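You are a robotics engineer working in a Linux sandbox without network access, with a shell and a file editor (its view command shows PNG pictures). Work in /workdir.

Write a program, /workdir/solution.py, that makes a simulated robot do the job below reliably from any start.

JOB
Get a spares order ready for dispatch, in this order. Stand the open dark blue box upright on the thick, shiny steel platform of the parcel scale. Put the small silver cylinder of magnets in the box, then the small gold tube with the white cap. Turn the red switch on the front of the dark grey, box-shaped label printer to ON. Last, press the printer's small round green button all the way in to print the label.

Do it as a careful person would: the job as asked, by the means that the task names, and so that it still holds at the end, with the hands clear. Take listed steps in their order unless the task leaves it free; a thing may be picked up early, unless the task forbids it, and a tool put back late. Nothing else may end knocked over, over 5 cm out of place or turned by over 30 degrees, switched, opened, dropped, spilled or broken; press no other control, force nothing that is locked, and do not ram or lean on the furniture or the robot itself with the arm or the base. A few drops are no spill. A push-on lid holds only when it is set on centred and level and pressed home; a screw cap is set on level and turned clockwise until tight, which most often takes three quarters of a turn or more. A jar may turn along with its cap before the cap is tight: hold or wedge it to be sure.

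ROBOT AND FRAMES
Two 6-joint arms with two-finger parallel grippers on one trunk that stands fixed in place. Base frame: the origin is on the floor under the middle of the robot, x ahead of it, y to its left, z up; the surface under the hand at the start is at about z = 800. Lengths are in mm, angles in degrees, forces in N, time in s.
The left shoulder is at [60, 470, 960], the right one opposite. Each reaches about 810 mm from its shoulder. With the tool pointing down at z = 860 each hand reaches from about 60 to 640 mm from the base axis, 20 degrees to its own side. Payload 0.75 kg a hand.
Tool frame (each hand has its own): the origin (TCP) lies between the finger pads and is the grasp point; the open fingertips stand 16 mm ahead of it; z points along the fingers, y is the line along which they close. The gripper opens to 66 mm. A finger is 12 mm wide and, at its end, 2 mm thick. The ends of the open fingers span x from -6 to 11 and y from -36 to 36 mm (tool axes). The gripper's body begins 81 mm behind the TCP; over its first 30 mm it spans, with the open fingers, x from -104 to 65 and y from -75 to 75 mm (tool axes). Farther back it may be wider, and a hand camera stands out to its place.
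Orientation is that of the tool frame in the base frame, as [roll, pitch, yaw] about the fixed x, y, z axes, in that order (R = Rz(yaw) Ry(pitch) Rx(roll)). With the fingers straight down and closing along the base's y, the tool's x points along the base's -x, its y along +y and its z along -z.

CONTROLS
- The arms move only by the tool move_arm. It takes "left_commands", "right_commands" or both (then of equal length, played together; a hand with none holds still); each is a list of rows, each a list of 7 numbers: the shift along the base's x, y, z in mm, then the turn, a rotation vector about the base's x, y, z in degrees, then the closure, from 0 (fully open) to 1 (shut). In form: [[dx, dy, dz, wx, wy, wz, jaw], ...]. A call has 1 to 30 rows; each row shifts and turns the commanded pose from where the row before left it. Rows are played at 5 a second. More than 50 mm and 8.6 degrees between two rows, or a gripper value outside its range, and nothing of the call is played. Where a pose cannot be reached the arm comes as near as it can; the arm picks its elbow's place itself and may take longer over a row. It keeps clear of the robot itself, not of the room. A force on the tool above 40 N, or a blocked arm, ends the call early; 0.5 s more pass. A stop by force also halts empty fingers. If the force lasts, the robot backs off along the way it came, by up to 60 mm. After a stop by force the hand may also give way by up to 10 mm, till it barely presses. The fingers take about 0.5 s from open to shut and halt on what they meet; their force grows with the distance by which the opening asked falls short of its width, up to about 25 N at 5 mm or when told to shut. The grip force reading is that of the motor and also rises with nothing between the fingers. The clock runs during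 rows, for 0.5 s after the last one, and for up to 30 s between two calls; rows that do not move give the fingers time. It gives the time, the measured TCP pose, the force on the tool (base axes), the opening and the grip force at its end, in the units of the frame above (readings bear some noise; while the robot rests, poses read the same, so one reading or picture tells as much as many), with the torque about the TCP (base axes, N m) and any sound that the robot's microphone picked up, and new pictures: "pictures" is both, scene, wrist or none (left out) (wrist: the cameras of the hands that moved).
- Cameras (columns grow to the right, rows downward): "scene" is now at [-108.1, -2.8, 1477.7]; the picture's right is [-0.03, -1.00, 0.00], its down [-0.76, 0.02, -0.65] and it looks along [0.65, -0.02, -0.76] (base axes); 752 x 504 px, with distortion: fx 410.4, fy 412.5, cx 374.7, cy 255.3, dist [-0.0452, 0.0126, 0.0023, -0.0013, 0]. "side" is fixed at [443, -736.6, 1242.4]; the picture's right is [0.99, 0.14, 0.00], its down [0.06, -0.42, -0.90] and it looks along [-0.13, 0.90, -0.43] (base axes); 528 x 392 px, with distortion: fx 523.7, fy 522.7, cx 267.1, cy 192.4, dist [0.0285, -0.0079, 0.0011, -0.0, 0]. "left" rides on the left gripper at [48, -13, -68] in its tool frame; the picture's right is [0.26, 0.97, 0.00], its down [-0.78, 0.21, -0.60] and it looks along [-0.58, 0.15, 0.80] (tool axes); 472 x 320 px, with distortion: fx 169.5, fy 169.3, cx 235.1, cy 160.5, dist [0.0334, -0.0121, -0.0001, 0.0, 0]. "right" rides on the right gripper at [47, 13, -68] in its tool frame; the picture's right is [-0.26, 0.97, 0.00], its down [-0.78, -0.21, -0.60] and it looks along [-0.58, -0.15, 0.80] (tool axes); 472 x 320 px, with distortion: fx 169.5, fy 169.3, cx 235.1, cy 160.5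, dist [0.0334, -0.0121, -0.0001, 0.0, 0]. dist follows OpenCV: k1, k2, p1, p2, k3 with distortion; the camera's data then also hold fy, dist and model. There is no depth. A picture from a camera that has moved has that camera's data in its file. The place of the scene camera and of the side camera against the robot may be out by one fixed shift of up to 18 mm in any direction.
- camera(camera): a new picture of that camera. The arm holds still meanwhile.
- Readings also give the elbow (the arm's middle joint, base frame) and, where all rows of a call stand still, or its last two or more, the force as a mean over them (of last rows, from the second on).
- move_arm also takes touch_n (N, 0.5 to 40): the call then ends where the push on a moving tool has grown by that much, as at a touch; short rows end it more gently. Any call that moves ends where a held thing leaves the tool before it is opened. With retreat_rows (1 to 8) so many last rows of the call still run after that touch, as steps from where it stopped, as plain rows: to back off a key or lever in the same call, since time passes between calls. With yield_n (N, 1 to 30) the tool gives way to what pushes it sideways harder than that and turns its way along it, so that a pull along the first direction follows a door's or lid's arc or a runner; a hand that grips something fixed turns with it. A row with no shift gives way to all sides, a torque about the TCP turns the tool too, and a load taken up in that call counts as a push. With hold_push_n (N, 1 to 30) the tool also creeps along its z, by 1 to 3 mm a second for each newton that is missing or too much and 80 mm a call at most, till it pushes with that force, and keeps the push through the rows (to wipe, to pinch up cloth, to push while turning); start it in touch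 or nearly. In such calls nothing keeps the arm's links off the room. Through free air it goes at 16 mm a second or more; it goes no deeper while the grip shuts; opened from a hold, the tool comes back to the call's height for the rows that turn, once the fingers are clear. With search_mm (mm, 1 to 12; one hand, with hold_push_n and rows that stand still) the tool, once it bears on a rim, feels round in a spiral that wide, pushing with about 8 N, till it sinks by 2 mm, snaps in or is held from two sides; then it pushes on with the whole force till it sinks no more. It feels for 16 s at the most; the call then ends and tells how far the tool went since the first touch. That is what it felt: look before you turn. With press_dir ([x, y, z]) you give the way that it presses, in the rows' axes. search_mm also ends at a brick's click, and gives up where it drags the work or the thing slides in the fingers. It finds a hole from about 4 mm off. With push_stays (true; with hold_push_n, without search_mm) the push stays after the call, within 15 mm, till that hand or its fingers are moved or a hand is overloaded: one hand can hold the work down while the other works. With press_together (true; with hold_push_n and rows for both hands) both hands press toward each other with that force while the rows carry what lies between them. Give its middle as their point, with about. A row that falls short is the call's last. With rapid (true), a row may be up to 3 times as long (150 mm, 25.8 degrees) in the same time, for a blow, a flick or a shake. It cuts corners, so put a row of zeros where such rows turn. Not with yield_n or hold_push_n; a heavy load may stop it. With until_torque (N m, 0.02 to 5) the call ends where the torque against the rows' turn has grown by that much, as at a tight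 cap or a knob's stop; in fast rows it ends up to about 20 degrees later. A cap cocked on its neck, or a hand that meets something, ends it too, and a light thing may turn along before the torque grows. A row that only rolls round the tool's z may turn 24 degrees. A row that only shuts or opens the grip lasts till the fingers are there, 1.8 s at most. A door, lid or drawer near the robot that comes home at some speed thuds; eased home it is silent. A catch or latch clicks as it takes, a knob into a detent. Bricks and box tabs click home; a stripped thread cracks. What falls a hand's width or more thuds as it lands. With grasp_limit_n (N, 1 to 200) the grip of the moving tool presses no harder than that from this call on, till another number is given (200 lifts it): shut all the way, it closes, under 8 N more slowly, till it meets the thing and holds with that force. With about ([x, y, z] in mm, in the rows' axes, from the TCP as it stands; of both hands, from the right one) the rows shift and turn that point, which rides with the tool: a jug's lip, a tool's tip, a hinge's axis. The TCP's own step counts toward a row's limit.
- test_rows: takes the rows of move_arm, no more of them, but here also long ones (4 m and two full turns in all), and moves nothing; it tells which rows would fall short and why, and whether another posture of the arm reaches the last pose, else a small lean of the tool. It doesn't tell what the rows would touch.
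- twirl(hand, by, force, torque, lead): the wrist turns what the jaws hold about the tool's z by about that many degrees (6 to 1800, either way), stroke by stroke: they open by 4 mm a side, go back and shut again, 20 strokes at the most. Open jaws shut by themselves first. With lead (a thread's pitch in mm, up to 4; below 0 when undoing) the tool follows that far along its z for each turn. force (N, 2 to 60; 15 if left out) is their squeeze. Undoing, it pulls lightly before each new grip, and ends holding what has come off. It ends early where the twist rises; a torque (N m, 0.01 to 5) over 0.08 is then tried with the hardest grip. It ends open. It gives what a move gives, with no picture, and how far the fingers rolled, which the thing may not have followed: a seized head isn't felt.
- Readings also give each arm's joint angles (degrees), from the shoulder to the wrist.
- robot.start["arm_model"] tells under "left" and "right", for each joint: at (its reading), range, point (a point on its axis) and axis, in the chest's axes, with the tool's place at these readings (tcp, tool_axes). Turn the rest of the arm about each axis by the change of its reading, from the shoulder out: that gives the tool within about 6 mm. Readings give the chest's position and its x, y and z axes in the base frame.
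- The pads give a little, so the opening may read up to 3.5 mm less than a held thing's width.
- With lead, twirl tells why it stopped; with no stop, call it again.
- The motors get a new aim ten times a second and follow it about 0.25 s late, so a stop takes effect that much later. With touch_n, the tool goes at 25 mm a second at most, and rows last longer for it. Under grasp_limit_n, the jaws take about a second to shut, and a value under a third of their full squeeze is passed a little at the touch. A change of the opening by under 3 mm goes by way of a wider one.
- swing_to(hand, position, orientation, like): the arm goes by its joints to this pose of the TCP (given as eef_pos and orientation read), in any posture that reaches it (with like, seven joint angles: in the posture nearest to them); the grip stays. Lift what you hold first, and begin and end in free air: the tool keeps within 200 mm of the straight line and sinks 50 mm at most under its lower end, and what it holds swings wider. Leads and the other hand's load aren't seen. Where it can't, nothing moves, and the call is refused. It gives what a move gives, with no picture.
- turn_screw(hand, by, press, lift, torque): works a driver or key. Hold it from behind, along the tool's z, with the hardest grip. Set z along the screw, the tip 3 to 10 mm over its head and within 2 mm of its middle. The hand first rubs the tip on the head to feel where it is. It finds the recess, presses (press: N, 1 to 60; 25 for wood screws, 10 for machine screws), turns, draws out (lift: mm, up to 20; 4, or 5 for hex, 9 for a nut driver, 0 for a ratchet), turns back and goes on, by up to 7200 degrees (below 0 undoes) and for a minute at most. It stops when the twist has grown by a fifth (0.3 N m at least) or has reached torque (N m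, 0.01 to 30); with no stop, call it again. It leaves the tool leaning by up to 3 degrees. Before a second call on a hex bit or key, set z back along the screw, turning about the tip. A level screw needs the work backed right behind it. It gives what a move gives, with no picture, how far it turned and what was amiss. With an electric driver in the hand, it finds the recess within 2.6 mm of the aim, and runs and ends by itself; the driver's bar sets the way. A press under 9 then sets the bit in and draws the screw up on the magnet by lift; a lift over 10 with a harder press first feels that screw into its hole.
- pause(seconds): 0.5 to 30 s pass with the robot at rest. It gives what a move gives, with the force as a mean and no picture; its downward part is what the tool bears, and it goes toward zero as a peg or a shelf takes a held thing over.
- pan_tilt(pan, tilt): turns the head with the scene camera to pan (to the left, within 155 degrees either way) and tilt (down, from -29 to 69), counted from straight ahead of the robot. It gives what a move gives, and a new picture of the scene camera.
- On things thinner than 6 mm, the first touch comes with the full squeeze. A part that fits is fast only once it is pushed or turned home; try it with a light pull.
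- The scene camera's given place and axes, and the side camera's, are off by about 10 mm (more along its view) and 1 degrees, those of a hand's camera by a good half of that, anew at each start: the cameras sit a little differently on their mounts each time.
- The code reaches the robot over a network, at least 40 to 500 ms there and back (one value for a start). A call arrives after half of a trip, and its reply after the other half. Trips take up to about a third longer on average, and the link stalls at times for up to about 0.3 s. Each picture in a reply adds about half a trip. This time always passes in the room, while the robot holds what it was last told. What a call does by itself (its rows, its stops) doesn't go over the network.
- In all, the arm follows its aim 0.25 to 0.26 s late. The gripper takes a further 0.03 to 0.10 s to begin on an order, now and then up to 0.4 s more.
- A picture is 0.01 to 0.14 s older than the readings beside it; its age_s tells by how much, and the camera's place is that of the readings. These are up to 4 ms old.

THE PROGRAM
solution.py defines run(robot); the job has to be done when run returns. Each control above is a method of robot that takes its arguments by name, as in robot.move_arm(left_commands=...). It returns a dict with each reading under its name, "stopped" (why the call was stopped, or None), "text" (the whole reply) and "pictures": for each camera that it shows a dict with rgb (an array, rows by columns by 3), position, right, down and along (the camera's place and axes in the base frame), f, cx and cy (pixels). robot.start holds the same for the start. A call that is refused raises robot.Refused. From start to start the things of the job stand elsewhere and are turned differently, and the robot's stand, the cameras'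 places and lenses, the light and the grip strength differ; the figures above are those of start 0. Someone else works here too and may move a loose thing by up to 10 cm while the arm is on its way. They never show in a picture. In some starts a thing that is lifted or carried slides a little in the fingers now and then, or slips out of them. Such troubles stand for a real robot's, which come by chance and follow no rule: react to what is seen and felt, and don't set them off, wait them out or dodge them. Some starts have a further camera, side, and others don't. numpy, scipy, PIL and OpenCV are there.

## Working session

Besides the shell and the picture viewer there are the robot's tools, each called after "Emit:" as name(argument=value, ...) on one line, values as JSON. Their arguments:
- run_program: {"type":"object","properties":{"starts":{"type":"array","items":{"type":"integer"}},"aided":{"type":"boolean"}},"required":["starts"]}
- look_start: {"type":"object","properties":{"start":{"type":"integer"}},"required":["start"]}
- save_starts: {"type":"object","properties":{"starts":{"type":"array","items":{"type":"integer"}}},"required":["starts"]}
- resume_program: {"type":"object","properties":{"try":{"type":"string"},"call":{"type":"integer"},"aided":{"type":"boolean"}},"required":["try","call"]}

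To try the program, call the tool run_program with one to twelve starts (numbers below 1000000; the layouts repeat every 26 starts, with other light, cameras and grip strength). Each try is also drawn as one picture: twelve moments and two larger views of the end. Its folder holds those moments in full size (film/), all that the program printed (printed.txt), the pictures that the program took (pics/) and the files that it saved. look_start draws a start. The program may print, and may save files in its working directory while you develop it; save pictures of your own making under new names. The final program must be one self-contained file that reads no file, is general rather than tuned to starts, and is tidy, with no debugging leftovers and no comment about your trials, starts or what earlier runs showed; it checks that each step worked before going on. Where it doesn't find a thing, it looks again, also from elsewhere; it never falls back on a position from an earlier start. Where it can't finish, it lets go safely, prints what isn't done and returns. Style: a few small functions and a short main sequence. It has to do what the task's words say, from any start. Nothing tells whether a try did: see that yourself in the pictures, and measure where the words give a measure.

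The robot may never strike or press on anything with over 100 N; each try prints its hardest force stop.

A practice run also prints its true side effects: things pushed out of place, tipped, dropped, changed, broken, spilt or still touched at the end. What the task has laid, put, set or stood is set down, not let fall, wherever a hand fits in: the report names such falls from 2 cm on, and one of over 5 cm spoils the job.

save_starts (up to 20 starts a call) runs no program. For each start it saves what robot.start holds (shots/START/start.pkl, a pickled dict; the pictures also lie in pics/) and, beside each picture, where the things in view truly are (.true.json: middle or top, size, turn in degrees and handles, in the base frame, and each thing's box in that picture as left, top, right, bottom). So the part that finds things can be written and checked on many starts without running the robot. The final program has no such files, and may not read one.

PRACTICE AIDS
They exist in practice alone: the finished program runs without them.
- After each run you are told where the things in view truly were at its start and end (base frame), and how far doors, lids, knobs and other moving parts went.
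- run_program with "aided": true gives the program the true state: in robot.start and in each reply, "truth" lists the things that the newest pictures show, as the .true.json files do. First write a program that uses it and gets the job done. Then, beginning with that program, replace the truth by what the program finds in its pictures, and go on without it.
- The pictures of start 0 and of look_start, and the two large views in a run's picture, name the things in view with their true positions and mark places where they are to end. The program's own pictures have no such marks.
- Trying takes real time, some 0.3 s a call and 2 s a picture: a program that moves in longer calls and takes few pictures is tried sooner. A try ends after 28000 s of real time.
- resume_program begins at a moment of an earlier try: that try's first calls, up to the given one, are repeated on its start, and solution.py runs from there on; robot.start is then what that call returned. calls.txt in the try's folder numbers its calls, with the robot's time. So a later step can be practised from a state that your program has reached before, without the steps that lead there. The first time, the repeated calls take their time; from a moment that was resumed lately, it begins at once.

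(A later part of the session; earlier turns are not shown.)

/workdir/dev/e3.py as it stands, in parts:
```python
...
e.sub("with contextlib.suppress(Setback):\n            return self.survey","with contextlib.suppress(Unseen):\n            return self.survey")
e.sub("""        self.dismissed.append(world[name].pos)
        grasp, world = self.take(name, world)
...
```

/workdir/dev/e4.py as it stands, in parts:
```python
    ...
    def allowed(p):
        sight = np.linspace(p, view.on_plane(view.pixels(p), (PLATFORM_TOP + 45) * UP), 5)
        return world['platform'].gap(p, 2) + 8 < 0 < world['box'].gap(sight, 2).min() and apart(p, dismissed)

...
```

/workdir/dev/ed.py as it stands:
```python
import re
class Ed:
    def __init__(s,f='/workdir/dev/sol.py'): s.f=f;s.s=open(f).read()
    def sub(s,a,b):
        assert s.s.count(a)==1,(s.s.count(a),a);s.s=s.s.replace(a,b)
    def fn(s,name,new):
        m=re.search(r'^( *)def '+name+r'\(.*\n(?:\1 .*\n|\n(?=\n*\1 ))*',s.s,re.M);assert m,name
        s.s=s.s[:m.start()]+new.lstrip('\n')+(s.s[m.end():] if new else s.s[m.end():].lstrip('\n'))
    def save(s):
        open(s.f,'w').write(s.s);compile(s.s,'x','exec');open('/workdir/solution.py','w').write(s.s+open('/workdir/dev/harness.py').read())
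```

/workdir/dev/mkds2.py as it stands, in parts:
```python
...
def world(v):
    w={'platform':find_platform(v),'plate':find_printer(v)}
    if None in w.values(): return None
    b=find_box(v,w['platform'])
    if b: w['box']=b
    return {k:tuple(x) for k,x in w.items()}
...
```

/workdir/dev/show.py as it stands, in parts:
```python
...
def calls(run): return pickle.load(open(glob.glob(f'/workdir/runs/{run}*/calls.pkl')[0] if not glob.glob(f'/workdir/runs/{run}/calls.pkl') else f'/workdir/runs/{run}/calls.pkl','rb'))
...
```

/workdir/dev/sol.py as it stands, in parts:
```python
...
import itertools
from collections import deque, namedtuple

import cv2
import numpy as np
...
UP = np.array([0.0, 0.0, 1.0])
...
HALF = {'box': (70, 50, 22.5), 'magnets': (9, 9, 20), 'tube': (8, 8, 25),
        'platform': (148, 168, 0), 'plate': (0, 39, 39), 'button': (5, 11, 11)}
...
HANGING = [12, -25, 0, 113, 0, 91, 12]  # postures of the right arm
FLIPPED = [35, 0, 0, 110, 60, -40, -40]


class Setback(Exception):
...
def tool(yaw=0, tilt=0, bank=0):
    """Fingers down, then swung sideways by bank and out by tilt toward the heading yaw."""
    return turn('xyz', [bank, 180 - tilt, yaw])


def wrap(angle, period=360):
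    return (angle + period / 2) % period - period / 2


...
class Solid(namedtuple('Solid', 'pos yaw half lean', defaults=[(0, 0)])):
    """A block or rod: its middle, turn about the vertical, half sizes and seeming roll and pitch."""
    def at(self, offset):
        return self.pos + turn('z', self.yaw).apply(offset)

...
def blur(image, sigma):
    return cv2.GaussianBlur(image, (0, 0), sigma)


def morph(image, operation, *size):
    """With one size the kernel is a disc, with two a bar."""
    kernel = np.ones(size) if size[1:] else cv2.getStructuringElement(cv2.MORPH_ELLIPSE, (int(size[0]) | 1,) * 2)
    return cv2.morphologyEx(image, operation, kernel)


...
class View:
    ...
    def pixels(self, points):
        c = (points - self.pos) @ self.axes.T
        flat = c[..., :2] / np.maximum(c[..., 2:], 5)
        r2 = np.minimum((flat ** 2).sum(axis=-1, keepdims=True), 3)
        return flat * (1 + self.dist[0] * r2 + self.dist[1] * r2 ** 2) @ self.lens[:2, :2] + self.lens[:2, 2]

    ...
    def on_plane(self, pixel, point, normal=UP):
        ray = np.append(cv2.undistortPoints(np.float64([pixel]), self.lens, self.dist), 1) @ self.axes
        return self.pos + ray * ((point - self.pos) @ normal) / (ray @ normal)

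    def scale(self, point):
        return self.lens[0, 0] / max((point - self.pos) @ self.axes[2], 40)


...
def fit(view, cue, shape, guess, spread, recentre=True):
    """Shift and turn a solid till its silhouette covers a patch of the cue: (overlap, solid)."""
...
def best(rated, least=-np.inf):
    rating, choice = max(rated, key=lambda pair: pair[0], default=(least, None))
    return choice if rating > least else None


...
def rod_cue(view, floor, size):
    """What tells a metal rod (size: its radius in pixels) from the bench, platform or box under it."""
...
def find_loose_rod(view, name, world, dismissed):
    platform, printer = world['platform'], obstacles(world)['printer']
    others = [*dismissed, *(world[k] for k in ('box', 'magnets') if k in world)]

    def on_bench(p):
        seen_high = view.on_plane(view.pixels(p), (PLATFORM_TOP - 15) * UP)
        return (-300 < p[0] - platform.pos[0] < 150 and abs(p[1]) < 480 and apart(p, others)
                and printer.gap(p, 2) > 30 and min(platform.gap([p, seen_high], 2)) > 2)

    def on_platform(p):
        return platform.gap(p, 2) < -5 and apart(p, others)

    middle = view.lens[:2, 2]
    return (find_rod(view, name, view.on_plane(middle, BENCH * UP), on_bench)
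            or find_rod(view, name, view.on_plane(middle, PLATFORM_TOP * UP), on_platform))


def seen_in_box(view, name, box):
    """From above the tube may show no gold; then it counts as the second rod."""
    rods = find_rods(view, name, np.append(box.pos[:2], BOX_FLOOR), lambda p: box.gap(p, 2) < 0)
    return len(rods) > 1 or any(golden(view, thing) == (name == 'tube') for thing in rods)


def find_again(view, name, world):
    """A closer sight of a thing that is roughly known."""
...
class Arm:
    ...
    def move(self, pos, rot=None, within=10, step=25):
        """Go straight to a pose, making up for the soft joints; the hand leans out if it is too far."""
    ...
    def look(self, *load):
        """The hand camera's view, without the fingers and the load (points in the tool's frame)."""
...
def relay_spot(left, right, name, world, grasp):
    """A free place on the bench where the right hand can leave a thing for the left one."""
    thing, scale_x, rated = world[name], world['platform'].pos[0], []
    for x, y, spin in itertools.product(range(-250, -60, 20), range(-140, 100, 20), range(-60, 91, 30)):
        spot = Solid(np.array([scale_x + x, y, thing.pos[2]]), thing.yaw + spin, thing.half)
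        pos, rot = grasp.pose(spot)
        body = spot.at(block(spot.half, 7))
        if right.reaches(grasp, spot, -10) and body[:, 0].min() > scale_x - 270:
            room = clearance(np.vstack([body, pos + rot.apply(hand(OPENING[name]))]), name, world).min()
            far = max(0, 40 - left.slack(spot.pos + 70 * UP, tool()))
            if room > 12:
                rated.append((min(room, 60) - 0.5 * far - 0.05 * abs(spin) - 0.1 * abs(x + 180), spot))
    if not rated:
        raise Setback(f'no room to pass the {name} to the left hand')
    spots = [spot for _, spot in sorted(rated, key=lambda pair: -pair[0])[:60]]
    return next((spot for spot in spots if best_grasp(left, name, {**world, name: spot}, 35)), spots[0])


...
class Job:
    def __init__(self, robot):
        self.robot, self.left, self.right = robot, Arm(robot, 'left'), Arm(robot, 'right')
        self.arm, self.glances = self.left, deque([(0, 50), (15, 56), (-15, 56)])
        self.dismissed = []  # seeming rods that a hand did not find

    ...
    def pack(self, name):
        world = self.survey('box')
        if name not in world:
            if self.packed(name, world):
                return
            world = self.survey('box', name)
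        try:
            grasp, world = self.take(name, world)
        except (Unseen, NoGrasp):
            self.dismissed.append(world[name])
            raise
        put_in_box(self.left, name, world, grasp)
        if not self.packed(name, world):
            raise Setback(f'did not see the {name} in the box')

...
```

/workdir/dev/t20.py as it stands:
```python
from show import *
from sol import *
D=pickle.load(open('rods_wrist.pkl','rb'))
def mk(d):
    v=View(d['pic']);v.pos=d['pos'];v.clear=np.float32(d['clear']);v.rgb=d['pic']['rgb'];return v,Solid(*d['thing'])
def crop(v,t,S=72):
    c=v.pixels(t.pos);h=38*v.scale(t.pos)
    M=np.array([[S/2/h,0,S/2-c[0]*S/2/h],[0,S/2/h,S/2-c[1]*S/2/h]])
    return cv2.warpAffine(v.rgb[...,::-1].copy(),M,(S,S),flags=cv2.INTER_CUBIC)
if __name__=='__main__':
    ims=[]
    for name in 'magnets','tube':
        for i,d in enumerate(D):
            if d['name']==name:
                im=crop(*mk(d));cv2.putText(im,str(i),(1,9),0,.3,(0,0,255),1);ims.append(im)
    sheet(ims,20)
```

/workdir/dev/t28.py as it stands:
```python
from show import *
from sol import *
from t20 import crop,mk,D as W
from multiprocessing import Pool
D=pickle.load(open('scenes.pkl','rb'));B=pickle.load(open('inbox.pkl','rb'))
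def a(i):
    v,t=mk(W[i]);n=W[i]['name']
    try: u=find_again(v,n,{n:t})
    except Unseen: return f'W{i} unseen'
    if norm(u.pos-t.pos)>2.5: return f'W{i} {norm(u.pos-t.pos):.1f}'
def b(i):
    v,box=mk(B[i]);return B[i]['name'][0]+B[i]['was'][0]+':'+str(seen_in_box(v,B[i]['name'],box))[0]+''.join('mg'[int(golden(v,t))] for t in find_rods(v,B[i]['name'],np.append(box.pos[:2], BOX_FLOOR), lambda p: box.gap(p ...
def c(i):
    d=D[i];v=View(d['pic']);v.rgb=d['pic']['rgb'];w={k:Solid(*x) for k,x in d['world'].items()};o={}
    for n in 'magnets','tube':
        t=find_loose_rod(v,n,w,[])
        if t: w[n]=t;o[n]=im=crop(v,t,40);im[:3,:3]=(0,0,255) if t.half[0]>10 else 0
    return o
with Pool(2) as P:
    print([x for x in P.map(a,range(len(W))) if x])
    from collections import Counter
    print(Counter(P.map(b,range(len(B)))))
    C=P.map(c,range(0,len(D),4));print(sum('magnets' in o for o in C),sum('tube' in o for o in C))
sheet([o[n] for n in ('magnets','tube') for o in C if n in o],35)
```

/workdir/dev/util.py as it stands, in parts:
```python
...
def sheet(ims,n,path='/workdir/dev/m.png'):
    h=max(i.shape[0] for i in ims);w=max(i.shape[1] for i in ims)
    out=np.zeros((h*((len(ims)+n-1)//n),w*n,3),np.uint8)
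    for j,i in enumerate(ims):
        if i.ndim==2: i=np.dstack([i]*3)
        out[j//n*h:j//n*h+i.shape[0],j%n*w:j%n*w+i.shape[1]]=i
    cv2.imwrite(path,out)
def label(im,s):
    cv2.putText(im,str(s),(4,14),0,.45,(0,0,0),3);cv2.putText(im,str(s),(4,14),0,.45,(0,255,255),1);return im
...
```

```bash
cd /workdir/dev; cat > e23.py <<'E'
from ed import *
e=Ed()
e.fn('find_rods','''
def fit_rod(view, cue, name, near, pixel):
    """Standing or lying, whichever suits better; from afar the two look alike."""
    radius, _, length = HALF[name]
    lying, bonus, fits = (length, radius, radius), 0.02 if view.scale(near) > 0.6 else -0.06, []
    for yaw, half in (0, HALF[name]), (0, lying), (90, lying):
        guess = Solid(view.on_plane(pixel, near + half[2] * UP), yaw, half)
        overlap, thing = fit(view, cue, rod, guess, (10, 10, 0, 1, 1, 45 * (half == lying)))
        fits.append((overlap + bonus * (half == lying), thing))
    return max(fits, key=RATING)


def find_rods(view, name, near, allowed):
    """Rods of about this one's size at allowed places on the floor through near, the surest first."""
    size, rods = HALF[name][0] * view.scale(near + HALF[name][2] * UP), []
    cue = rod_cue(view, near[2], size)
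    spots = blur(cue, size)
    rows, columns = np.nonzero((spots == morph(spots, cv2.MORPH_DILATE, 5 * size)) & (spots > 0.12))
    peaks = [p for p in np.c_[columns, rows][np.argsort(-spots[rows, columns])]
             if allowed(view.on_plane(p, near + 15 * UP))]
    for rating, thing in sorted((fit_rod(view, cue, name, near, p) for p in peaks[:4]), key=RATING, reverse=True):
        seen_alike = [view.on_plane(view.pixels(other.pos), thing.pos) for other in rods]
        if rating > 0.42 and allowed(thing.pos) and apart(thing.pos, seen_alike):
            rods.append(thing)
    return rods
''')
e.fn('apart','''
def apart(point, others):
    return all(norm(point - other) > 25 for other in others)
''')
e.sub("others = [*dismissed, *(world[k] for k","others = [*dismissed, *(world[k].pos for k")
e.sub("self.dismissed.append(world[name])","self.dismissed.append(world[name].pos)")
e.sub("# seeming rods that a hand did not find","# places of seeming rods that a hand did not find")
e.sub("max(rated, key=lambda pair: pair[0], default","max(rated, key=RATING, default")
e.sub("sorted(rated, key=lambda pair: -pair[0])[:60]","sorted(rated, key=RATING, reverse=True)[:60]")
e.sub("from collections import deque, namedtuple\n","from collections import deque, namedtuple\nfrom operator import itemgetter\n")
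e.sub("FLIPPED = [35, 0, 0, 110, 60, -40, -40]\n","FLIPPED = [35, 0, 0, 110, 60, -40, -40]\nRATING = itemgetter(0)                  # of a (rating, choice) pair\n")
e.save()
E
python e23.py; time python t28.py
```

```text
['W153 unseen', 'W173 unseen', 'W174 unseen', 'W175 unseen', 'W177 unseen', 'W178 unseen', 'W233 unseen']
Counter({'mT:Tm': 22, 'tT:Tmm': 19, 'mF:F': 9, 'tF:Fm': 6, 'tT:Tgm': 2})
44 53
real	1m5.181s
user	2m1.726s
sys	0m1.910s
```

```bash
cd /workdir/dev; cat > e24.py <<'E'
from ed import *
e=Ed()
e.fn('packed','''
    def packed(self, name, world):
        """Look into the box from above, then at a slant."""
        self.arm = self.left
        for back, height in (30, 110), (85, 95):
            vantage, yaw = over_box(world['box'], back, height)
            self.left.move(vantage, tool(yaw))
            view = self.left.look()
            if seen_in_box(view, name, find_again(view, 'box', world)):
                return True
        return False
''')
e.fn('over_box','''
def over_box(box, back=30, height=85):
    """From here the hand camera sees the whole box."""
    yaw = wrap(box.yaw + 60, 180) - 60
    return box._replace(yaw=yaw).at([-back, 0, height]), yaw
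''')
e.save()
E
python e24.py
```

```text
(no output)
```

Emit:
run_program(starts=[44,51,49,64,106,121,124,127])

```text
start 44: the program ran to its end; ended at 396 s after 246 calls; force stops 0; side effects: none; picture: runs/020_start44/film.png
truly, at the start (base frame, mm): box base middle [352.0, -143.0, 822.0], turned 167.0 degrees; parcel scale platform top [550.0, 250.0, 859.0], turned -90.0 degrees; magnet stack middle [440.0, -257.0, 820.0], turned -106.0 degrees; eyelet refill tube middle [305.0, 20.0, 825.0], turned 67.0 degrees; label printer power switch middle [587.0, -168.0, 875.0], turned to 0.0 degrees (shut 0.0, open 90.0); label printer print button middle [590.0, -290.0, 860.0], slid to -0.0 (shut 0.0, open 5.0); parcel scale pan middle [550.0, 250.0, 854.0], slid to 1.2 (shut -2.0, open 10.0); parcel scale middle [578.0, 250.0, 1000.0], turned -90.0 degrees; parcel scale tare button middle [705.0, 150.0, 1159.0], slid to -0.0 (shut 0.0, open 5.0); label printer lid middle [705.0, -220.0, 918.0], turned to -0.0 degrees (shut 0.0, open 100.0)
truly, at the end (base frame, mm): box base middle [507.0, 244.0, 883.0], turned -89.0 degrees; parcel scale platform top [550.0, 250.0, 859.0], turned -90.0 degrees; magnet stack middle [512.0, 215.0, 883.0], turned 180.0 degrees; eyelet refill tube middle [509.0, 272.0, 888.0], turned 40.0 degrees; label printer power switch middle [587.0, -168.0, 875.0], turned to 89.8 degrees (shut 0.0, open 90.0); label printer print button middle [590.0, -290.0, 860.0], slid to -0.0 (shut 0.0, open 5.0); parcel scale pan middle [550.0, 250.0, 854.0], slid to 1.4 (shut -2.0, open 10.0); sample carton middle [430.0, 720.0, 875.0], turned -88.0 degrees; parcel scale middle [578.0, 250.0, 1000.0], turned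 -90.0 degrees; dispatch bench labels drawer middle [441.0, 400.0, 681.0], slid to 0.0 (shut 0.0, open 328.0); parcel scale power switch middle [702.0, 340.0, 1149.0], turned to 0.0 degrees (shut 0.0, open 90.0)
truly, parts that move: label printer power switch turns from 0 (shut) to 90 (open) degrees: 0 at the start, 0 to 90 on the way, 89.8 at the end; label printer print button slides from 0 (shut) to 5 (open) mm: -0 at the start, -0 to 5 on the way, -0 at the end; parcel scale pan slides from -2 (shut) to 10 (open) mm: 1.2 at the start, 1.2 to 3.3 on the way, 1.4 at the end; parcel scale tare button slides from 0 (shut) to 5 (open) mm: -0 at the start, -0 to -0 on the way, -0 at the end; label printer lid turns from 0 (shut) to 100 (open) degrees: -0 at the start, -0 to -0 on the way, -0 at the end; dispatch bench labels drawer slides from 0 (shut) to 328 (open) mm: 0 at the start, 0 to 0 on the way, 0 at the end; parcel scale power switch turns from 0 (shut) to 90 (open) degrees: 0 at the start, 0 to 0 on the way, 0 at the end; code scanner power switch turns from 0 (shut) to 90 (open) degrees: 0 at the start, 0 to 0 on the way, 0 at the end
The order is packed and its label printed.

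start 51: the program ran to its end; ended at 258 s after 190 calls; force stops 0; side effects: none; picture: runs/020_start51/film.png
truly, at the start (base frame, mm): box base middle [445.0, -17.0, 822.0], turned -121.0 degrees; parcel scale platform top [500.0, 300.0, 859.0], turned -90.0 degrees; magnet stack middle [256.0, 17.0, 820.0], turned -141.0 degrees; eyelet refill tube middle [241.0, 283.0, 825.0], turned 37.0 degrees; label printer power switch middle [537.0, -118.0, 875.0], turned to 0.0 degrees (shut 0.0, open 90.0); label printer print button middle [540.0, -240.0, 860.0], slid to -0.0 (shut 0.0, open 5.0); parcel scale pan middle [500.0, 300.0, 854.0], slid to 1.2 (shut -2.0, open 10.0); parcel scale middle [528.0, 300.0, 1000.0], turned -90.0 degrees; label printer lid middle [655.0, -170.0, 918.0], turned to -0.0 degrees (shut 0.0, open 100.0); parcel scale tare button middle [655.0, 200.0, 1159.0], slid to -0.0 (shut 0.0, open 5.0); parcel scale power switch middle [652.0, 390.0, 1149.0], turned to 0.0 degrees (shut 0.0, open 90.0)
truly, at the end (base frame, mm): box base middle [463.0, 295.0, 883.0], turned -81.0 degrees; parcel scale platform top [500.0, 300.0, 859.0], turned -90.0 degrees; magnet stack middle [471.0, 266.0, 883.0], turned -162.0 degrees; eyelet refill tube middle [465.0, 323.0, 888.0], turned -4.0 degrees; label printer power switch middle [537.0, -118.0, 875.0], turned to 90.0 degrees (shut 0.0, open 90.0); label printer print button middle [540.0, -240.0, 860.0], slid to -0.0 (shut 0.0, open 5.0); parcel scale pan middle [500.0, 300.0, 854.0], slid to 1.4 (shut -2.0, open 10.0); parcel scale middle [528.0, 300.0, 1000.0], turned -90.0 degrees; parcel scale power switch middle [652.0, 390.0, 1149.0], turned to 0.0 degrees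 (shut 0.0, open 90.0); dispatch bench labels drawer middle [391.0, 450.0, 681.0], slid to 0.0 (shut 0.0, open 328.0); sample carton middle [380.0, 770.0, 875.0], turned -88.0 degrees; parcel scale tare button middle [655.0, 200.0, 1159.0], slid to -0.0 (shut 0.0, open 5.0)
truly, parts that move: label printer power switch turns from 0 (shut) to 90 (open) degrees: 0 at the start, 0 to 90 on the way, 90 at the end; label printer print button slides from 0 (shut) to 5 (open) mm: -0 at the start, -0 to 5 on the way, -0 at the end; parcel scale pan slides from -2 (shut) to 10 (open) mm: 1.2 at the start, 1.2 to 3 on the way, 1.4 at the end; label printer lid turns from 0 (shut) to 100 (open) degrees: -0 at the start, -0 to -0 on the way, -0 at the end; parcel scale tare button slides from 0 (shut) to 5 (open) mm: -0 at the start, -0 to -0 on the way, -0 at the end; parcel scale power switch turns from 0 (shut) to 90 (open) degrees: 0 at the start, 0 to 0 on the way, 0 at the end; dispatch bench labels drawer slides from 0 (shut) to 328 (open) mm: 0 at the start, 0 to 0 on the way, 0 at the end; code scanner power switch turns from 0 (shut) to 90 (open) degrees: 0 at the start, 0 to 0 on the way, 0 at the end
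The order is packed and its label printed.

start 49: the program ran to its end; ended at 304 s after 248 calls; force stops 0; side effects: none; picture: runs/020_start49/film.png
truly, at the start (base frame, mm): box base middle [373.0, -74.0, 822.0], turned -20.0 degrees; parcel scale platform top [550.0, 200.0, 859.0], turned -90.0 degrees; magnet stack middle [370.0, -240.0, 820.0], turned -132.0 degrees; eyelet refill tube middle [357.0, 78.0, 825.0], turned 157.0 degrees; label printer power switch middle [587.0, -218.0, 875.0], turned to 0.0 degrees (shut 0.0, open 90.0); label printer print button middle [590.0, -340.0, 860.0], slid to -0.0 (shut 0.0, open 5.0); parcel scale pan middle [550.0, 200.0, 854.0], slid to 1.2 (shut -2.0, open 10.0); parcel scale middle [578.0, 200.0, 1000.0], turned -90.0 degrees; parcel scale tare button middle [705.0, 100.0, 1159.0], slid to -0.0 (shut 0.0, open 5.0)
truly, at the end (base frame, mm): box base middle [488.0, 215.0, 883.0], turned 89.0 degrees; parcel scale platform top [550.0, 200.0, 859.0], turned -90.0 degrees; magnet stack middle [489.0, 183.0, 883.0], turned -165.0 degrees; eyelet refill tube middle [489.0, 243.0, 888.0], turned 71.0 degrees; label printer power switch middle [587.0, -218.0, 875.0], turned to 89.9 degrees (shut 0.0, open 90.0); label printer print button middle [590.0, -340.0, 860.0], slid to -0.0 (shut 0.0, open 5.0); sample carton middle [430.0, 670.0, 875.0], turned -88.0 degrees; parcel scale pan middle [550.0, 200.0, 854.0], slid to 1.4 (shut -2.0, open 10.0); parcel scale middle [578.0, 200.0, 1000.0], turned -90.0 degrees; dispatch bench labels drawer middle [441.0, 350.0, 681.0], slid to 0.0 (shut 0.0, open 328.0); parcel scale power switch middle [702.0, 290.0, 1149.0], turned to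 0.0 degrees (shut 0.0, open 90.0)
truly, parts that move: label printer power switch turns from 0 (shut) to 90 (open) degrees: 0 at the start, 0 to 90 on the way, 89.9 at the end; label printer print button slides from 0 (shut) to 5 (open) mm: -0 at the start, -0 to 5 on the way, -0 at the end; parcel scale pan slides from -2 (shut) to 10 (open) mm: 1.2 at the start, 1.2 to 3.3 on the way, 1.4 at the end; parcel scale tare button slides from 0 (shut) to 5 (open) mm: -0 at the start, -0 to -0 on the way, -0 at the end; dispatch bench labels drawer slides from 0 (shut) to 328 (open) mm: 0 at the start, 0 to 0 on the way, 0 at the end; parcel scale power switch turns from 0 (shut) to 90 (open) degrees: 0 at the start, 0 to 0 on the way, 0 at the end; label printer lid turns from 0 (shut) to 100 (open) degrees: -0 at the start, -0 to -0 on the way, -0 at the end; code scanner power switch turns from 0 (shut) to 90 (open) degrees: 0 at the start, 0 to 0 on the way, 0 at the end
The order is packed and its label printed.

start 64: the program ran to its end; ended at 319 s after 225 calls; force stops 0; side effects: none; picture: runs/020_start64/film.png
truly, at the start (base frame, mm): box base middle [473.0, -59.0, 822.0], turned -12.0 degrees; parcel scale platform top [600.0, 250.0, 859.0], turned -90.0 degrees; magnet stack middle [456.0, -248.0, 820.0], turned -49.0 degrees; eyelet refill tube middle [348.0, 106.0, 825.0], turned 61.0 degrees; label printer power switch middle [637.0, -168.0, 875.0], turned to 0.0 degrees (shut 0.0, open 90.0); label printer print button middle [640.0, -290.0, 860.0], slid to -0.0 (shut 0.0, open 5.0); parcel scale pan middle [600.0, 250.0, 854.0], slid to 1.2 (shut -2.0, open 10.0); parcel scale middle [628.0, 250.0, 1000.0],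 turned -90.0 degrees; parcel scale tare button middle [755.0, 150.0, 1159.0], slid to -0.0 (shut 0.0, open 5.0)
truly, at the end (base frame, mm): box base middle [552.0, 293.0, 883.0], turned -90.0 degrees; parcel scale platform top [600.0, 250.0, 859.0], turned -90.0 degrees; magnet stack middle [553.0, 260.0, 883.0], turned -108.0 degrees; eyelet refill tube middle [554.0, 320.0, 888.0], turned 17.0 degrees; label printer power switch middle [637.0, -168.0, 875.0], turned to 90.0 degrees (shut 0.0, open 90.0); label printer print button middle [640.0, -290.0, 860.0], slid to -0.0 (shut 0.0, open 5.0); sample carton middle [480.0, 720.0, 875.0], turned -88.0 degrees; parcel scale pan middle [600.0, 250.0, 854.0], slid to 1.4 (shut -2.0, open 10.0); parcel scale middle [628.0, 250.0, 1000.0], turned -90.0 degrees
truly, parts that move: label printer power switch turns from 0 (shut) to 90 (open) degrees: 0 at the start, 0 to 90 on the way, 90 at the end; label printer print button slides from 0 (shut) to 5 (open) mm: -0 at the start, -0 to 5 on the way, -0 at the end; parcel scale pan slides from -2 (shut) to 10 (open) mm: 1.2 at the start, 1.2 to 3.1 on the way, 1.4 at the end; parcel scale tare button slides from 0 (shut) to 5 (open) mm: -0 at the start, -0 to -0 on the way, -0 at the end; label printer lid turns from 0 (shut) to 100 (open) degrees: -0 at the start, -0 to -0 on the way, -0 at the end; dispatch bench labels drawer slides from 0 (shut) to 328 (open) mm: 0 at the start, 0 to 0 on the way, 0 at the end; parcel scale power switch turns from 0 (shut) to 90 (open) degrees: 0 at the start, 0 to 0 on the way, 0 at the end; code scanner power switch turns from 0 (shut) to 90 (open) degrees: 0 at the start, 0 to 0 on the way, 0 at the end
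The order is packed and its label printed.

start 106: the program ran to its end; ended at 295 s after 215 calls; force stops 0; side effects: none; picture: runs/020_start106/film.png
truly, at the start (base frame, mm): box base middle [392.0, -75.0, 822.0], turned 81.0 degrees; parcel scale platform top [500.0, 250.0, 859.0], turned -90.0 degrees; magnet stack middle [349.0, -205.0, 820.0], turned -30.0 degrees; eyelet refill tube middle [313.0, 194.0, 825.0], turned 12.0 degrees; label printer power switch middle [537.0, -168.0, 875.0], turned to 0.0 degrees (shut 0.0, open 90.0); label printer print button middle [540.0, -290.0, 860.0], slid to -0.0 (shut 0.0, open 5.0); parcel scale pan middle [500.0, 250.0, 854.0], slid to 1.2 (shut -2.0, open 10.0); parcel scale middle [528.0, 250.0, 1000.0], turned -90.0 degrees; label printer lid middle [655.0, -220.0, 918.0], turned to -0.0 degrees (shut 0.0, open 100.0); parcel scale tare button middle [655.0, 150.0, 1159.0], slid to -0.0 (shut 0.0, open 5.0); parcel scale power switch middle [652.0, 340.0, 1149.0], turned to 0.0 degrees (shut 0.0, open 90.0)
truly, at the end (base frame, mm): box base middle [463.0, 237.0, 883.0], turned 88.0 degrees; parcel scale platform top [500.0, 250.0, 859.0], turned -90.0 degrees; magnet stack middle [466.0, 205.0, 883.0], turned -30.0 degrees; eyelet refill tube middle [465.0, 264.0, 888.0], turned -78.0 degrees; label printer power switch middle [537.0, -168.0, 875.0], turned to 90.0 degrees (shut 0.0, open 90.0); label printer print button middle [540.0, -290.0, 860.0], slid to -0.0 (shut 0.0, open 5.0); parcel scale pan middle [500.0, 250.0, 854.0], slid to 1.4 (shut -2.0, open 10.0); parcel scale middle [528.0, 250.0, 1000.0], turned -90.0 degrees; sample carton middle [380.0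, 720.0, 875.0], turned -88.0 degrees; parcel scale power switch middle [652.0, 340.0, 1149.0], turned to 0.0 degrees (shut 0.0, open 90.0); dispatch bench labels drawer middle [391.0, 400.0, 681.0], slid to 0.0 (shut 0.0, open 328.0); label printer lid middle [655.0, -220.0, 918.0], turned to -0.0 degrees (shut 0.0, open 100.0)
truly, parts that move: label printer power switch turns from 0 (shut) to 90 (open) degrees: 0 at the start, 0 to 90 on the way, 90 at the end; label printer print button slides from 0 (shut) to 5 (open) mm: -0 at the start, -0 to 5 on the way, -0 at the end; parcel scale pan slides from -2 (shut) to 10 (open) mm: 1.2 at the start, 1.2 to 3.1 on the way, 1.4 at the end; label printer lid turns from 0 (shut) to 100 (open) degrees: -0 at the start, -0 to -0 on the way, -0 at the end; parcel scale tare button slides from 0 (shut) to 5 (open) mm: -0 at the start, -0 to -0 on the way, -0 at the end; parcel scale power switch turns from 0 (shut) to 90 (open) degrees: 0 at the start, 0 to 0 on the way, 0 at the end; dispatch bench labels drawer slides from 0 (shut) to 328 (open) mm: 0 at the start, 0 to 0 on the way, 0 at the end; code scanner power switch turns from 0 (shut) to 90 (open) degrees: 0 at the start, 0 to 0 on the way, 0 at the end
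The order is packed and its label printed.

start 121: the program ran to its end; ended at 289 s after 230 calls; force stops 0; side effects: none; picture: runs/020_start121/film.png
truly, at the start (base frame, mm): box base middle [369.0, -59.0, 822.0], turned 3.0 degrees; parcel scale platform top [500.0, 250.0, 859.0], turned -90.0 degrees; magnet stack middle [342.0, -268.0, 820.0], turned -69.0 degrees; eyelet refill tube middle [269.0, 135.0, 825.0], turned 84.0 degrees; label printer power switch middle [537.0, -168.0, 875.0], turned to 0.0 degrees (shut 0.0, open 90.0); label printer print button middle [540.0, -290.0, 860.0], slid to -0.0 (shut 0.0, open 5.0); parcel scale pan middle [500.0, 250.0, 854.0], slid to 1.2 (shut -2.0, open 10.0); parcel scale middle [528.0, 250.0, 1000.0], turned -90.0 degrees; parcel scale tare button middle [655.0, 150.0, 1159.0], slid to -0.0 (shut 0.0, open 5.0); parcel scale power switch middle [652.0, 340.0, 1149.0], turned to 0.0 degrees (shut 0.0, open 90.0); label printer lid middle [655.0, -220.0, 918.0], turned to -0.0 degrees (shut 0.0, open 100.0)
truly, at the end (base frame, mm): box base middle [468.0, 253.0, 883.0], turned -90.0 degrees; parcel scale platform top [500.0, 250.0, 859.0], turned -90.0 degrees; magnet stack middle [468.0, 216.0, 883.0], turned -73.0 degrees; eyelet refill tube middle [467.0, 278.0, 888.0], turned 22.0 degrees; label printer power switch middle [537.0, -168.0, 875.0], turned to 90.0 degrees (shut 0.0, open 90.0); label printer print button middle [540.0, -290.0, 860.0], slid to -0.0 (shut 0.0, open 5.0); parcel scale pan middle [500.0, 250.0, 854.0], slid to 1.4 (shut -2.0, open 10.0); parcel scale middle [528.0, 250.0, 1000.0], turned -90.0 degrees; sample carton middle [380.0,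 720.0, 875.0], turned -88.0 degrees; parcel scale power switch middle [652.0, 340.0, 1149.0], turned to 0.0 degrees (shut 0.0, open 90.0); dispatch bench labels drawer middle [391.0, 400.0, 681.0], slid to 0.0 (shut 0.0, open 328.0); label printer lid middle [655.0, -220.0, 918.0], turned to -0.0 degrees (shut 0.0, open 100.0)
truly, parts that move: label printer power switch turns from 0 (shut) to 90 (open) degrees: 0 at the start, 0 to 90 on the way, 90 at the end; label printer print button slides from 0 (shut) to 5 (open) mm: -0 at the start, -0 to 5 on the way, -0 at the end; parcel scale pan slides from -2 (shut) to 10 (open) mm: 1.2 at the start, 1.2 to 3.4 on the way, 1.4 at the end; parcel scale tare button slides from 0 (shut) to 5 (open) mm: -0 at the start, -0 to -0 on the way, -0 at the end; parcel scale power switch turns from 0 (shut) to 90 (open) degrees: 0 at the start, 0 to 0 on the way, 0 at the end; label printer lid turns from 0 (shut) to 100 (open) degrees: -0 at the start, -0 to -0 on the way, -0 at the end; dispatch bench labels drawer slides from 0 (shut) to 328 (open) mm: 0 at the start, 0 to 0 on the way, 0 at the end; code scanner power switch turns from 0 (shut) to 90 (open) degrees: 0 at the start, 0 to 0 on the way, 0 at the end
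The order is packed and its label printed.

start 124: the program ran to its end; ended at 282 s after 229 calls; force stops 0; side effects: none; picture: runs/020_start124/film.png
truly, at the start (base frame, mm): box base middle [357.0, -138.0, 822.0], turned -91.0 degrees; parcel scale platform top [500.0, 250.0, 859.0], turned -90.0 degrees; magnet stack middle [280.0, -174.0, 820.0], turned 25.0 degrees; eyelet refill tube middle [279.0, 184.0, 825.0], turned -176.0 degrees; label printer power switch middle [537.0, -168.0, 875.0], turned to 0.0 degrees (shut 0.0, open 90.0); label printer print button middle [540.0, -290.0, 860.0], slid to -0.0 (shut 0.0, open 5.0); parcel scale pan middle [500.0, 250.0, 854.0], slid to 1.2 (shut -2.0, open 10.0); parcel scale middle [528.0, 250.0, 1000.0], turned -90.0 degrees; parcel scale tare button middle [655.0, 150.0, 1159.0], slid to -0.0 (shut 0.0, open 5.0); label printer lid middle [655.0, -220.0, 918.0], turned to -0.0 degrees (shut 0.0, open 100.0)
truly, at the end (base frame, mm): box base middle [469.0, 249.0, 883.0], turned -90.0 degrees; parcel scale platform top [500.0, 250.0, 859.0], turned -90.0 degrees; magnet stack middle [470.0, 215.0, 883.0], turned 0.0 degrees; eyelet refill tube middle [469.0, 274.0, 888.0], turned 107.0 degrees; label printer power switch middle [537.0, -168.0, 875.0], turned to 90.0 degrees (shut 0.0, open 90.0); label printer print button middle [540.0, -290.0, 860.0], slid to -0.0 (shut 0.0, open 5.0); parcel scale pan middle [500.0, 250.0, 854.0], slid to 1.4 (shut -2.0, open 10.0); parcel scale middle [528.0, 250.0, 1000.0], turned -90.0 degrees; sample carton middle [380.0, 720.0, 875.0], turned -88.0 degrees; parcel scale power switch middle [652.0, 340.0, 1149.0], turned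 to 0.0 degrees (shut 0.0, open 90.0); dispatch bench labels drawer middle [391.0, 400.0, 681.0], slid to 0.0 (shut 0.0, open 328.0); label printer lid middle [655.0, -220.0, 918.0], turned to -0.0 degrees (shut 0.0, open 100.0)
truly, parts that move: label printer power switch turns from 0 (shut) to 90 (open) degrees: 0 at the start, 0 to 90 on the way, 90 at the end; label printer print button slides from 0 (shut) to 5 (open) mm: -0 at the start, -0 to 5 on the way, -0 at the end; parcel scale pan slides from -2 (shut) to 10 (open) mm: 1.2 at the start, 1.2 to 3.5 on the way, 1.4 at the end; parcel scale tare button slides from 0 (shut) to 5 (open) mm: -0 at the start, -0 to -0 on the way, -0 at the end; label printer lid turns from 0 (shut) to 100 (open) degrees: -0 at the start, -0 to -0 on the way, -0 at the end; parcel scale power switch turns from 0 (shut) to 90 (open) degrees: 0 at the start, 0 to 0 on the way, 0 at the end; dispatch bench labels drawer slides from 0 (shut) to 328 (open) mm: 0 at the start, 0 to 0 on the way, 0 at the end; code scanner power switch turns from 0 (shut) to 90 (open) degrees: 0 at the start, 0 to 0 on the way, 0 at the end
Setback: the box moved
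The order is packed and its label printed.

start 127: the program ran to its end; ended at 367 s after 239 calls; force stops 0; side effects: none; picture: runs/020_start127/film.png
truly, at the start (base frame, mm): box base middle [373.0, -74.0, 822.0], turned -20.0 degrees; parcel scale platform top [550.0, 200.0, 859.0], turned -90.0 degrees; magnet stack middle [370.0, -240.0, 820.0], turned -132.0 degrees; eyelet refill tube middle [357.0, 78.0, 825.0], turned 157.0 degrees; label printer power switch middle [587.0, -218.0, 875.0], turned to 0.0 degrees (shut 0.0, open 90.0); label printer print button middle [590.0, -340.0, 860.0], slid to -0.0 (shut 0.0, open 5.0); parcel scale pan middle [550.0, 200.0, 854.0], slid to 1.2 (shut -2.0, open 10.0); parcel scale middle [578.0, 200.0, 1000.0], turned -90.0 degrees; parcel scale tare button middle [705.0, 100.0, 1159.0], slid to -0.0 (shut 0.0, open 5.0); label printer lid middle [705.0, -270.0, 918.0], turned to -0.0 degrees (shut 0.0, open 100.0); parcel scale power switch middle [702.0, 290.0, 1149.0], turned to 0.0 degrees (shut 0.0, open 90.0)
truly, at the end (base frame, mm): box base middle [512.0, 222.0, 883.0], turned 89.0 degrees; parcel scale platform top [550.0, 200.0, 859.0], turned -90.0 degrees; magnet stack middle [514.0, 189.0, 883.0], turned -164.0 degrees; eyelet refill tube middle [512.0, 248.0, 888.0], turned 71.0 degrees; label printer power switch middle [587.0, -218.0, 875.0], turned to 90.0 degrees (shut 0.0, open 90.0); label printer print button middle [590.0, -340.0, 860.0], slid to -0.0 (shut 0.0, open 5.0); sample carton middle [430.0, 670.0, 875.0], turned -88.0 degrees; parcel scale pan middle [550.0, 200.0, 854.0], slid to 1.4 (shut -2.0, open 10.0); dispatch bench labels drawer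 middle [441.0, 350.0, 681.0], slid to 0.0 (shut 0.0, open 328.0); parcel scale middle [577.0, 200.0, 1000.0], turned -90.0 degrees; parcel scale power switch middle [702.0, 290.0, 1149.0], turned to 0.0 degrees (shut 0.0, open 90.0)
truly, parts that move: label printer power switch turns from 0 (shut) to 90 (open) degrees: 0 at the start, 0 to 90 on the way, 90 at the end; label printer print button slides from 0 (shut) to 5 (open) mm: -0 at the start, -0 to 5 on the way, -0 at the end; parcel scale pan slides from -2 (shut) to 10 (open) mm: 1.2 at the start, 1.2 to 2.9 on the way, 1.4 at the end; parcel scale tare button slides from 0 (shut) to 5 (open) mm: -0 at the start, -0 to -0 on the way, -0 at the end; label printer lid turns from 0 (shut) to 100 (open) degrees: -0 at the start, -0 to -0 on the way, -0 at the end; parcel scale power switch turns from 0 (shut) to 90 (open) degrees: 0 at the start, 0 to 0 on the way, 0 at the end; dispatch bench labels drawer slides from 0 (shut) to 328 (open) mm: 0 at the start, 0 to 0 on the way, 0 at the end; code scanner power switch turns from 0 (shut) to 90 (open) degrees: 0 at the start, 0 to 0 on the way, 0 at the end
The order is packed and its label printed.
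```

```bash
cd /workdir/runs; grep -H "Setback\|left the tool" 00*/printed.txt 01[2389]*/printed.txt 020*/printed.txt | cut -c1-130 | sort | uniq -c | head -40; for f in $(grep -l "left the tool" */out.txt); do echo $f $(grep -B400 -m1 "left the tool" $f | grep -o "find_again  \w*" | tail -1); done
```

```text
      1 009_start12/printed.txt:    raise Setback(why)
      1 009_start12/printed.txt:<run_path>.Setback: stopped in row 1 (right hand): the force on the tool passed its limit at 40 N (the rea
      4 009_start12/printed.txt:Setback: no good hold of the switch
      1 009_start12/printed.txt:Setback: stopped in row 1 (right hand): the held thing left the tool; the commanded pose is now the measur
      1 009_start12/printed.txt:Setback: stopped in row 2 (right hand): the force on the tool passed its limit at 40 N (the readings are f
      1 009_start12/printed.txt:Setback: stopped in row 2 (right hand): the force on the tool passed its limit at 44 N (the readings are f
      1 009_start12/printed.txt:Setback: stopped in row 7 (right hand): the force on the tool passed its limit at 40 N (the readings are f
      1 009_start12/printed.txt:Setback: the tube not seen in the box
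      1 009_start2/printed.txt:Setback: could not find the tube
      2 009_start2/printed.txt:Setback: lost sight of the tube
      1 009_start2/printed.txt:Setback: no way to grasp the tube
      1 009_start2/printed.txt:Setback: the fingers met something above the box
      1 009_start2/printed.txt:Setback: the fingers met something above the magnets
      1 009_start2/printed.txt:Setback: the tube not seen in the box
      1 012_start19/printed.txt:Setback: the tube not seen in the box
      5 012_start22/printed.txt:Setback: no way to grasp the box
      2 012_start5/printed.txt:Setback: could not find the tube
      2 012_start5/printed.txt:Setback: no way to grasp the tube
      1 012_start5/printed.txt:Setback: the tube not seen in the box
      1 013_start0/printed.txt:Setback: lost sight of the box
      1 013_start0/printed.txt:Setback: lost sight of the magnets
      2 013_start0/printed.txt:Setback: no way to grasp the magnets
      1 013_start0/printed.txt:Setback: stopped in row 10 (left hand): the held thing left the tool; the commanded pose is now the measure
      1 013_start22/printed.txt:Setback: the box moved
      1 013_start7/printed.txt:Setback: stopped in row 1 (right hand): the force on the tool passed its limit at 40 N (the readings are fr
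      1 018_start11/printed.txt:Setback: the box moved
      2 018_start14/printed.txt:Setback: stopped in row 1 (left hand): the force on the tool passed its limit at 40 N (the readings are fr
      1 018_start14/printed.txt:Setback: stopped in row 2 (left hand): the force on the tool passed its limit at 40 N (the readings are fr
      1 019_start40/printed.txt:Setback: stopped in row 1 (left hand): the held thing left the tool; the commanded pose is now the measure
      1 019_start40/printed.txt:Setback: the box moved
      1 019_start40/printed.txt:Setback: the magnets moved
      2 019_start44/printed.txt:Setback: could not find the magnets
      5 019_start44/printed.txt:Setback: lost sight of the magnets
      2 019_start49/printed.txt:Setback: could not find the tube
      2 019_start49/printed.txt:Setback: no way to grasp the tube
      3 019_start51/printed.txt:Setback: could not find the tube
      4 019_start51/printed.txt:Setback: lost sight of the tube
      1 019_start64/printed.txt:Setback: lost sight of the magnets
      1 019_start64/printed.txt:Setback: no way to grasp the magnets
      1 019_start64/printed.txt:Setback: stopped in row 2 (right hand): the held thing left the tool; the commanded pose is now the measur
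008_start19/out.txt
008_start5/out.txt
009_start12/out.txt find_again magnets
013_start0/out.txt find_again magnets
019_start40/out.txt find_again magnets
019_start64/out.txt find_again magnets
```

View /workdir/runs/020_start124/film.png

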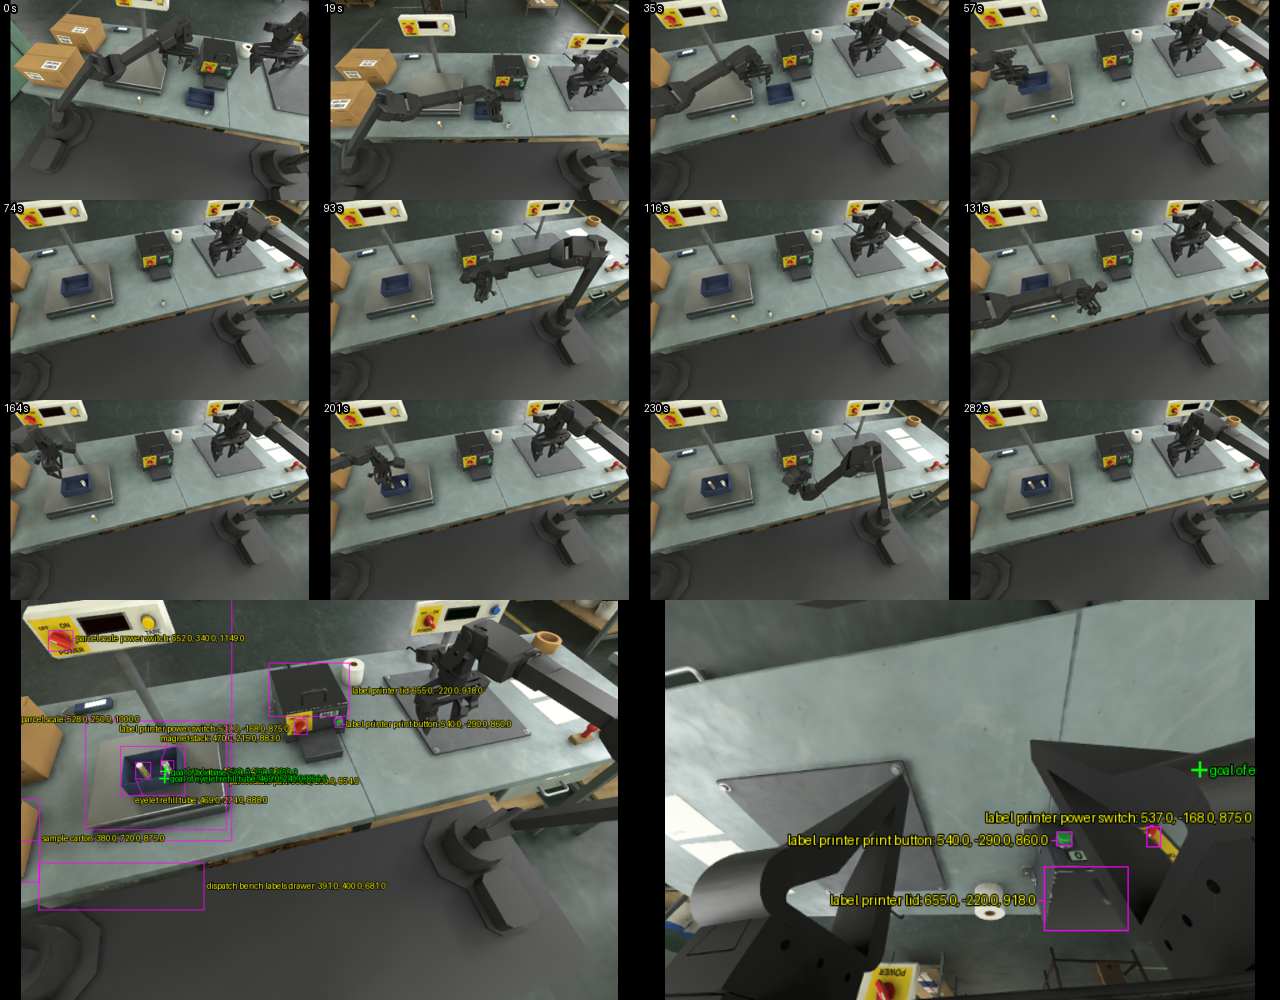

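```bash
cd /workdir/dev; ls ../runs/020_start124/film; grep "touch_n\|click\|heard" ../runs/020_start124/out.txt | cut -c1-260; python - <<'E'
from show import *
fs=sorted(glob.glob('../runs/020_start124/film/*'))
fs=[f for f in fs if cv2.imread(f) is not None]
print([cv2.imread(f).shape for f in fs][-4:])
sheet([cv2.resize(cv2.imread(f)[60:220,290:450],None,fx=3,fy=3,interpolation=cv2.INTER_CUBIC) for f in (fs[9],fs[11])],2)
L=calls('020_start124');print({r.get('heard') for *_,r in L})
E
```

```text
00_0s.png
01_19s.png
02_35s.png
03_57s.png
04_74s.png
05_93s.png
06_116s.png
07_131s.png
08_164s.png
09_201s.png
10_230s.png
11_282s.png
[207] play right [ 0.   0.   0.   2.9  0.1 -0.8] 1  -> False | [ 529.4 -187.4  863.1] F[12.8 11.5  0.1] w10.6 T[ -6. -33.  18.] R[108.9  35.6 104. ] j[54.7, -52.1, 25.3] click []
[224] play right [3.  0.1 0.  0.  0.  0. ] 6 {'touch_n': 14} -> False | [ 529.2 -314.4  859.9] F[-18.1  -7.6   4.9] w0.0 T[ -9. -39.  -7.] R[-179.9   60.  -178.6] j[44.0, -32.7, -25.6] click []
[225] play right [3.  0.1 0.  0.  0.  0. ] 6 {'touch_n': 14} -> True | [ 529.7 -314.2  859.8] F[-3.6 -1.2  3. ] w0.0 T[ 1. 24. 18.] R[ 179.8   59.7 -179. ] j[44.9, -32.3, -26.2]  []
[(400, 640, 3), (400, 640, 3), (400, 640, 3), (400, 640, 3)]
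{None, 'click'}
```

View /workdir/dev/m.png

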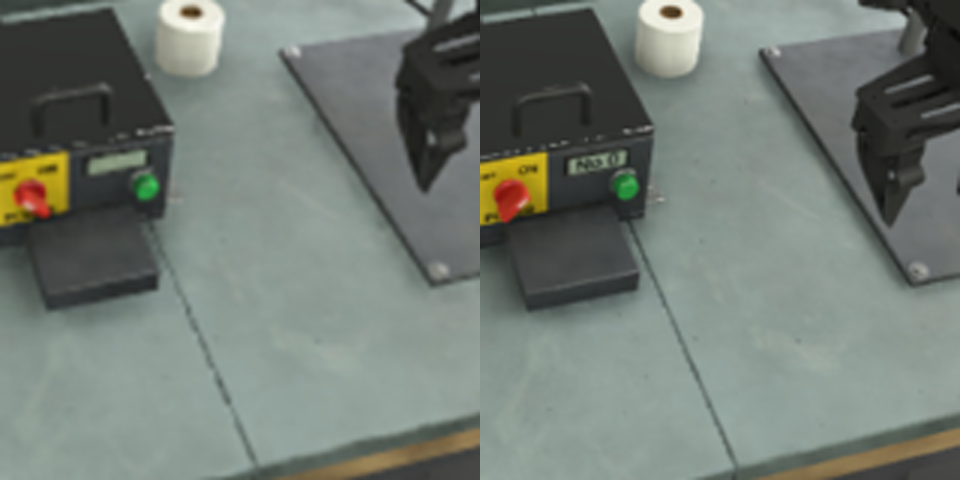

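```bash
cd /workdir/dev; tail -18 ../runs/020_start124/calls.txt | cut -c1-150; python - <<'E'
from show import *
ims=[]
for d in sorted(glob.glob('../runs/0[012][0689]_*')):
    fs=sorted(glob.glob(d+'/film/*'))
    if not fs: continue
    im=cv2.imread(fs[-1]);b,g,r=np.log(np.float32(cv2.GaussianBlur(im,(0,0),1))+8).transpose(2,0,1)
    m=np.minimum(g-r,g-b+.1);y,x=np.unravel_index(np.argmax(cv2.GaussianBlur(m,(0,0),2)),m.shape)
    c=im[max(0,y-25):y+35,max(0,x-55):x+15]
    ims.append(label(cv2.resize(c,(140,120),interpolation=cv2.INTER_CUBIC),d.split('/')[-1].replace('start','')))
sheet(ims,10)
E
```

```text
212 259.6 s move_arm
213 260.4 s move_arm
214 261.4 s move_arm
215 263.2 s move_arm
216 264.1 s move_arm
217 264.8 s move_arm
218 266.3 s move_arm
219 267.3 s move_arm
220 268.0 s move_arm
221 268.8 s move_arm
222 270.0 s move_arm
223 270.8 s move_arm
224 272.5 s move_arm
225 273.7 s move_arm
226 275.5 s move_arm
227 276.9 s move_arm
228 278.4 s move_arm
229 281.8 s swing_to
```

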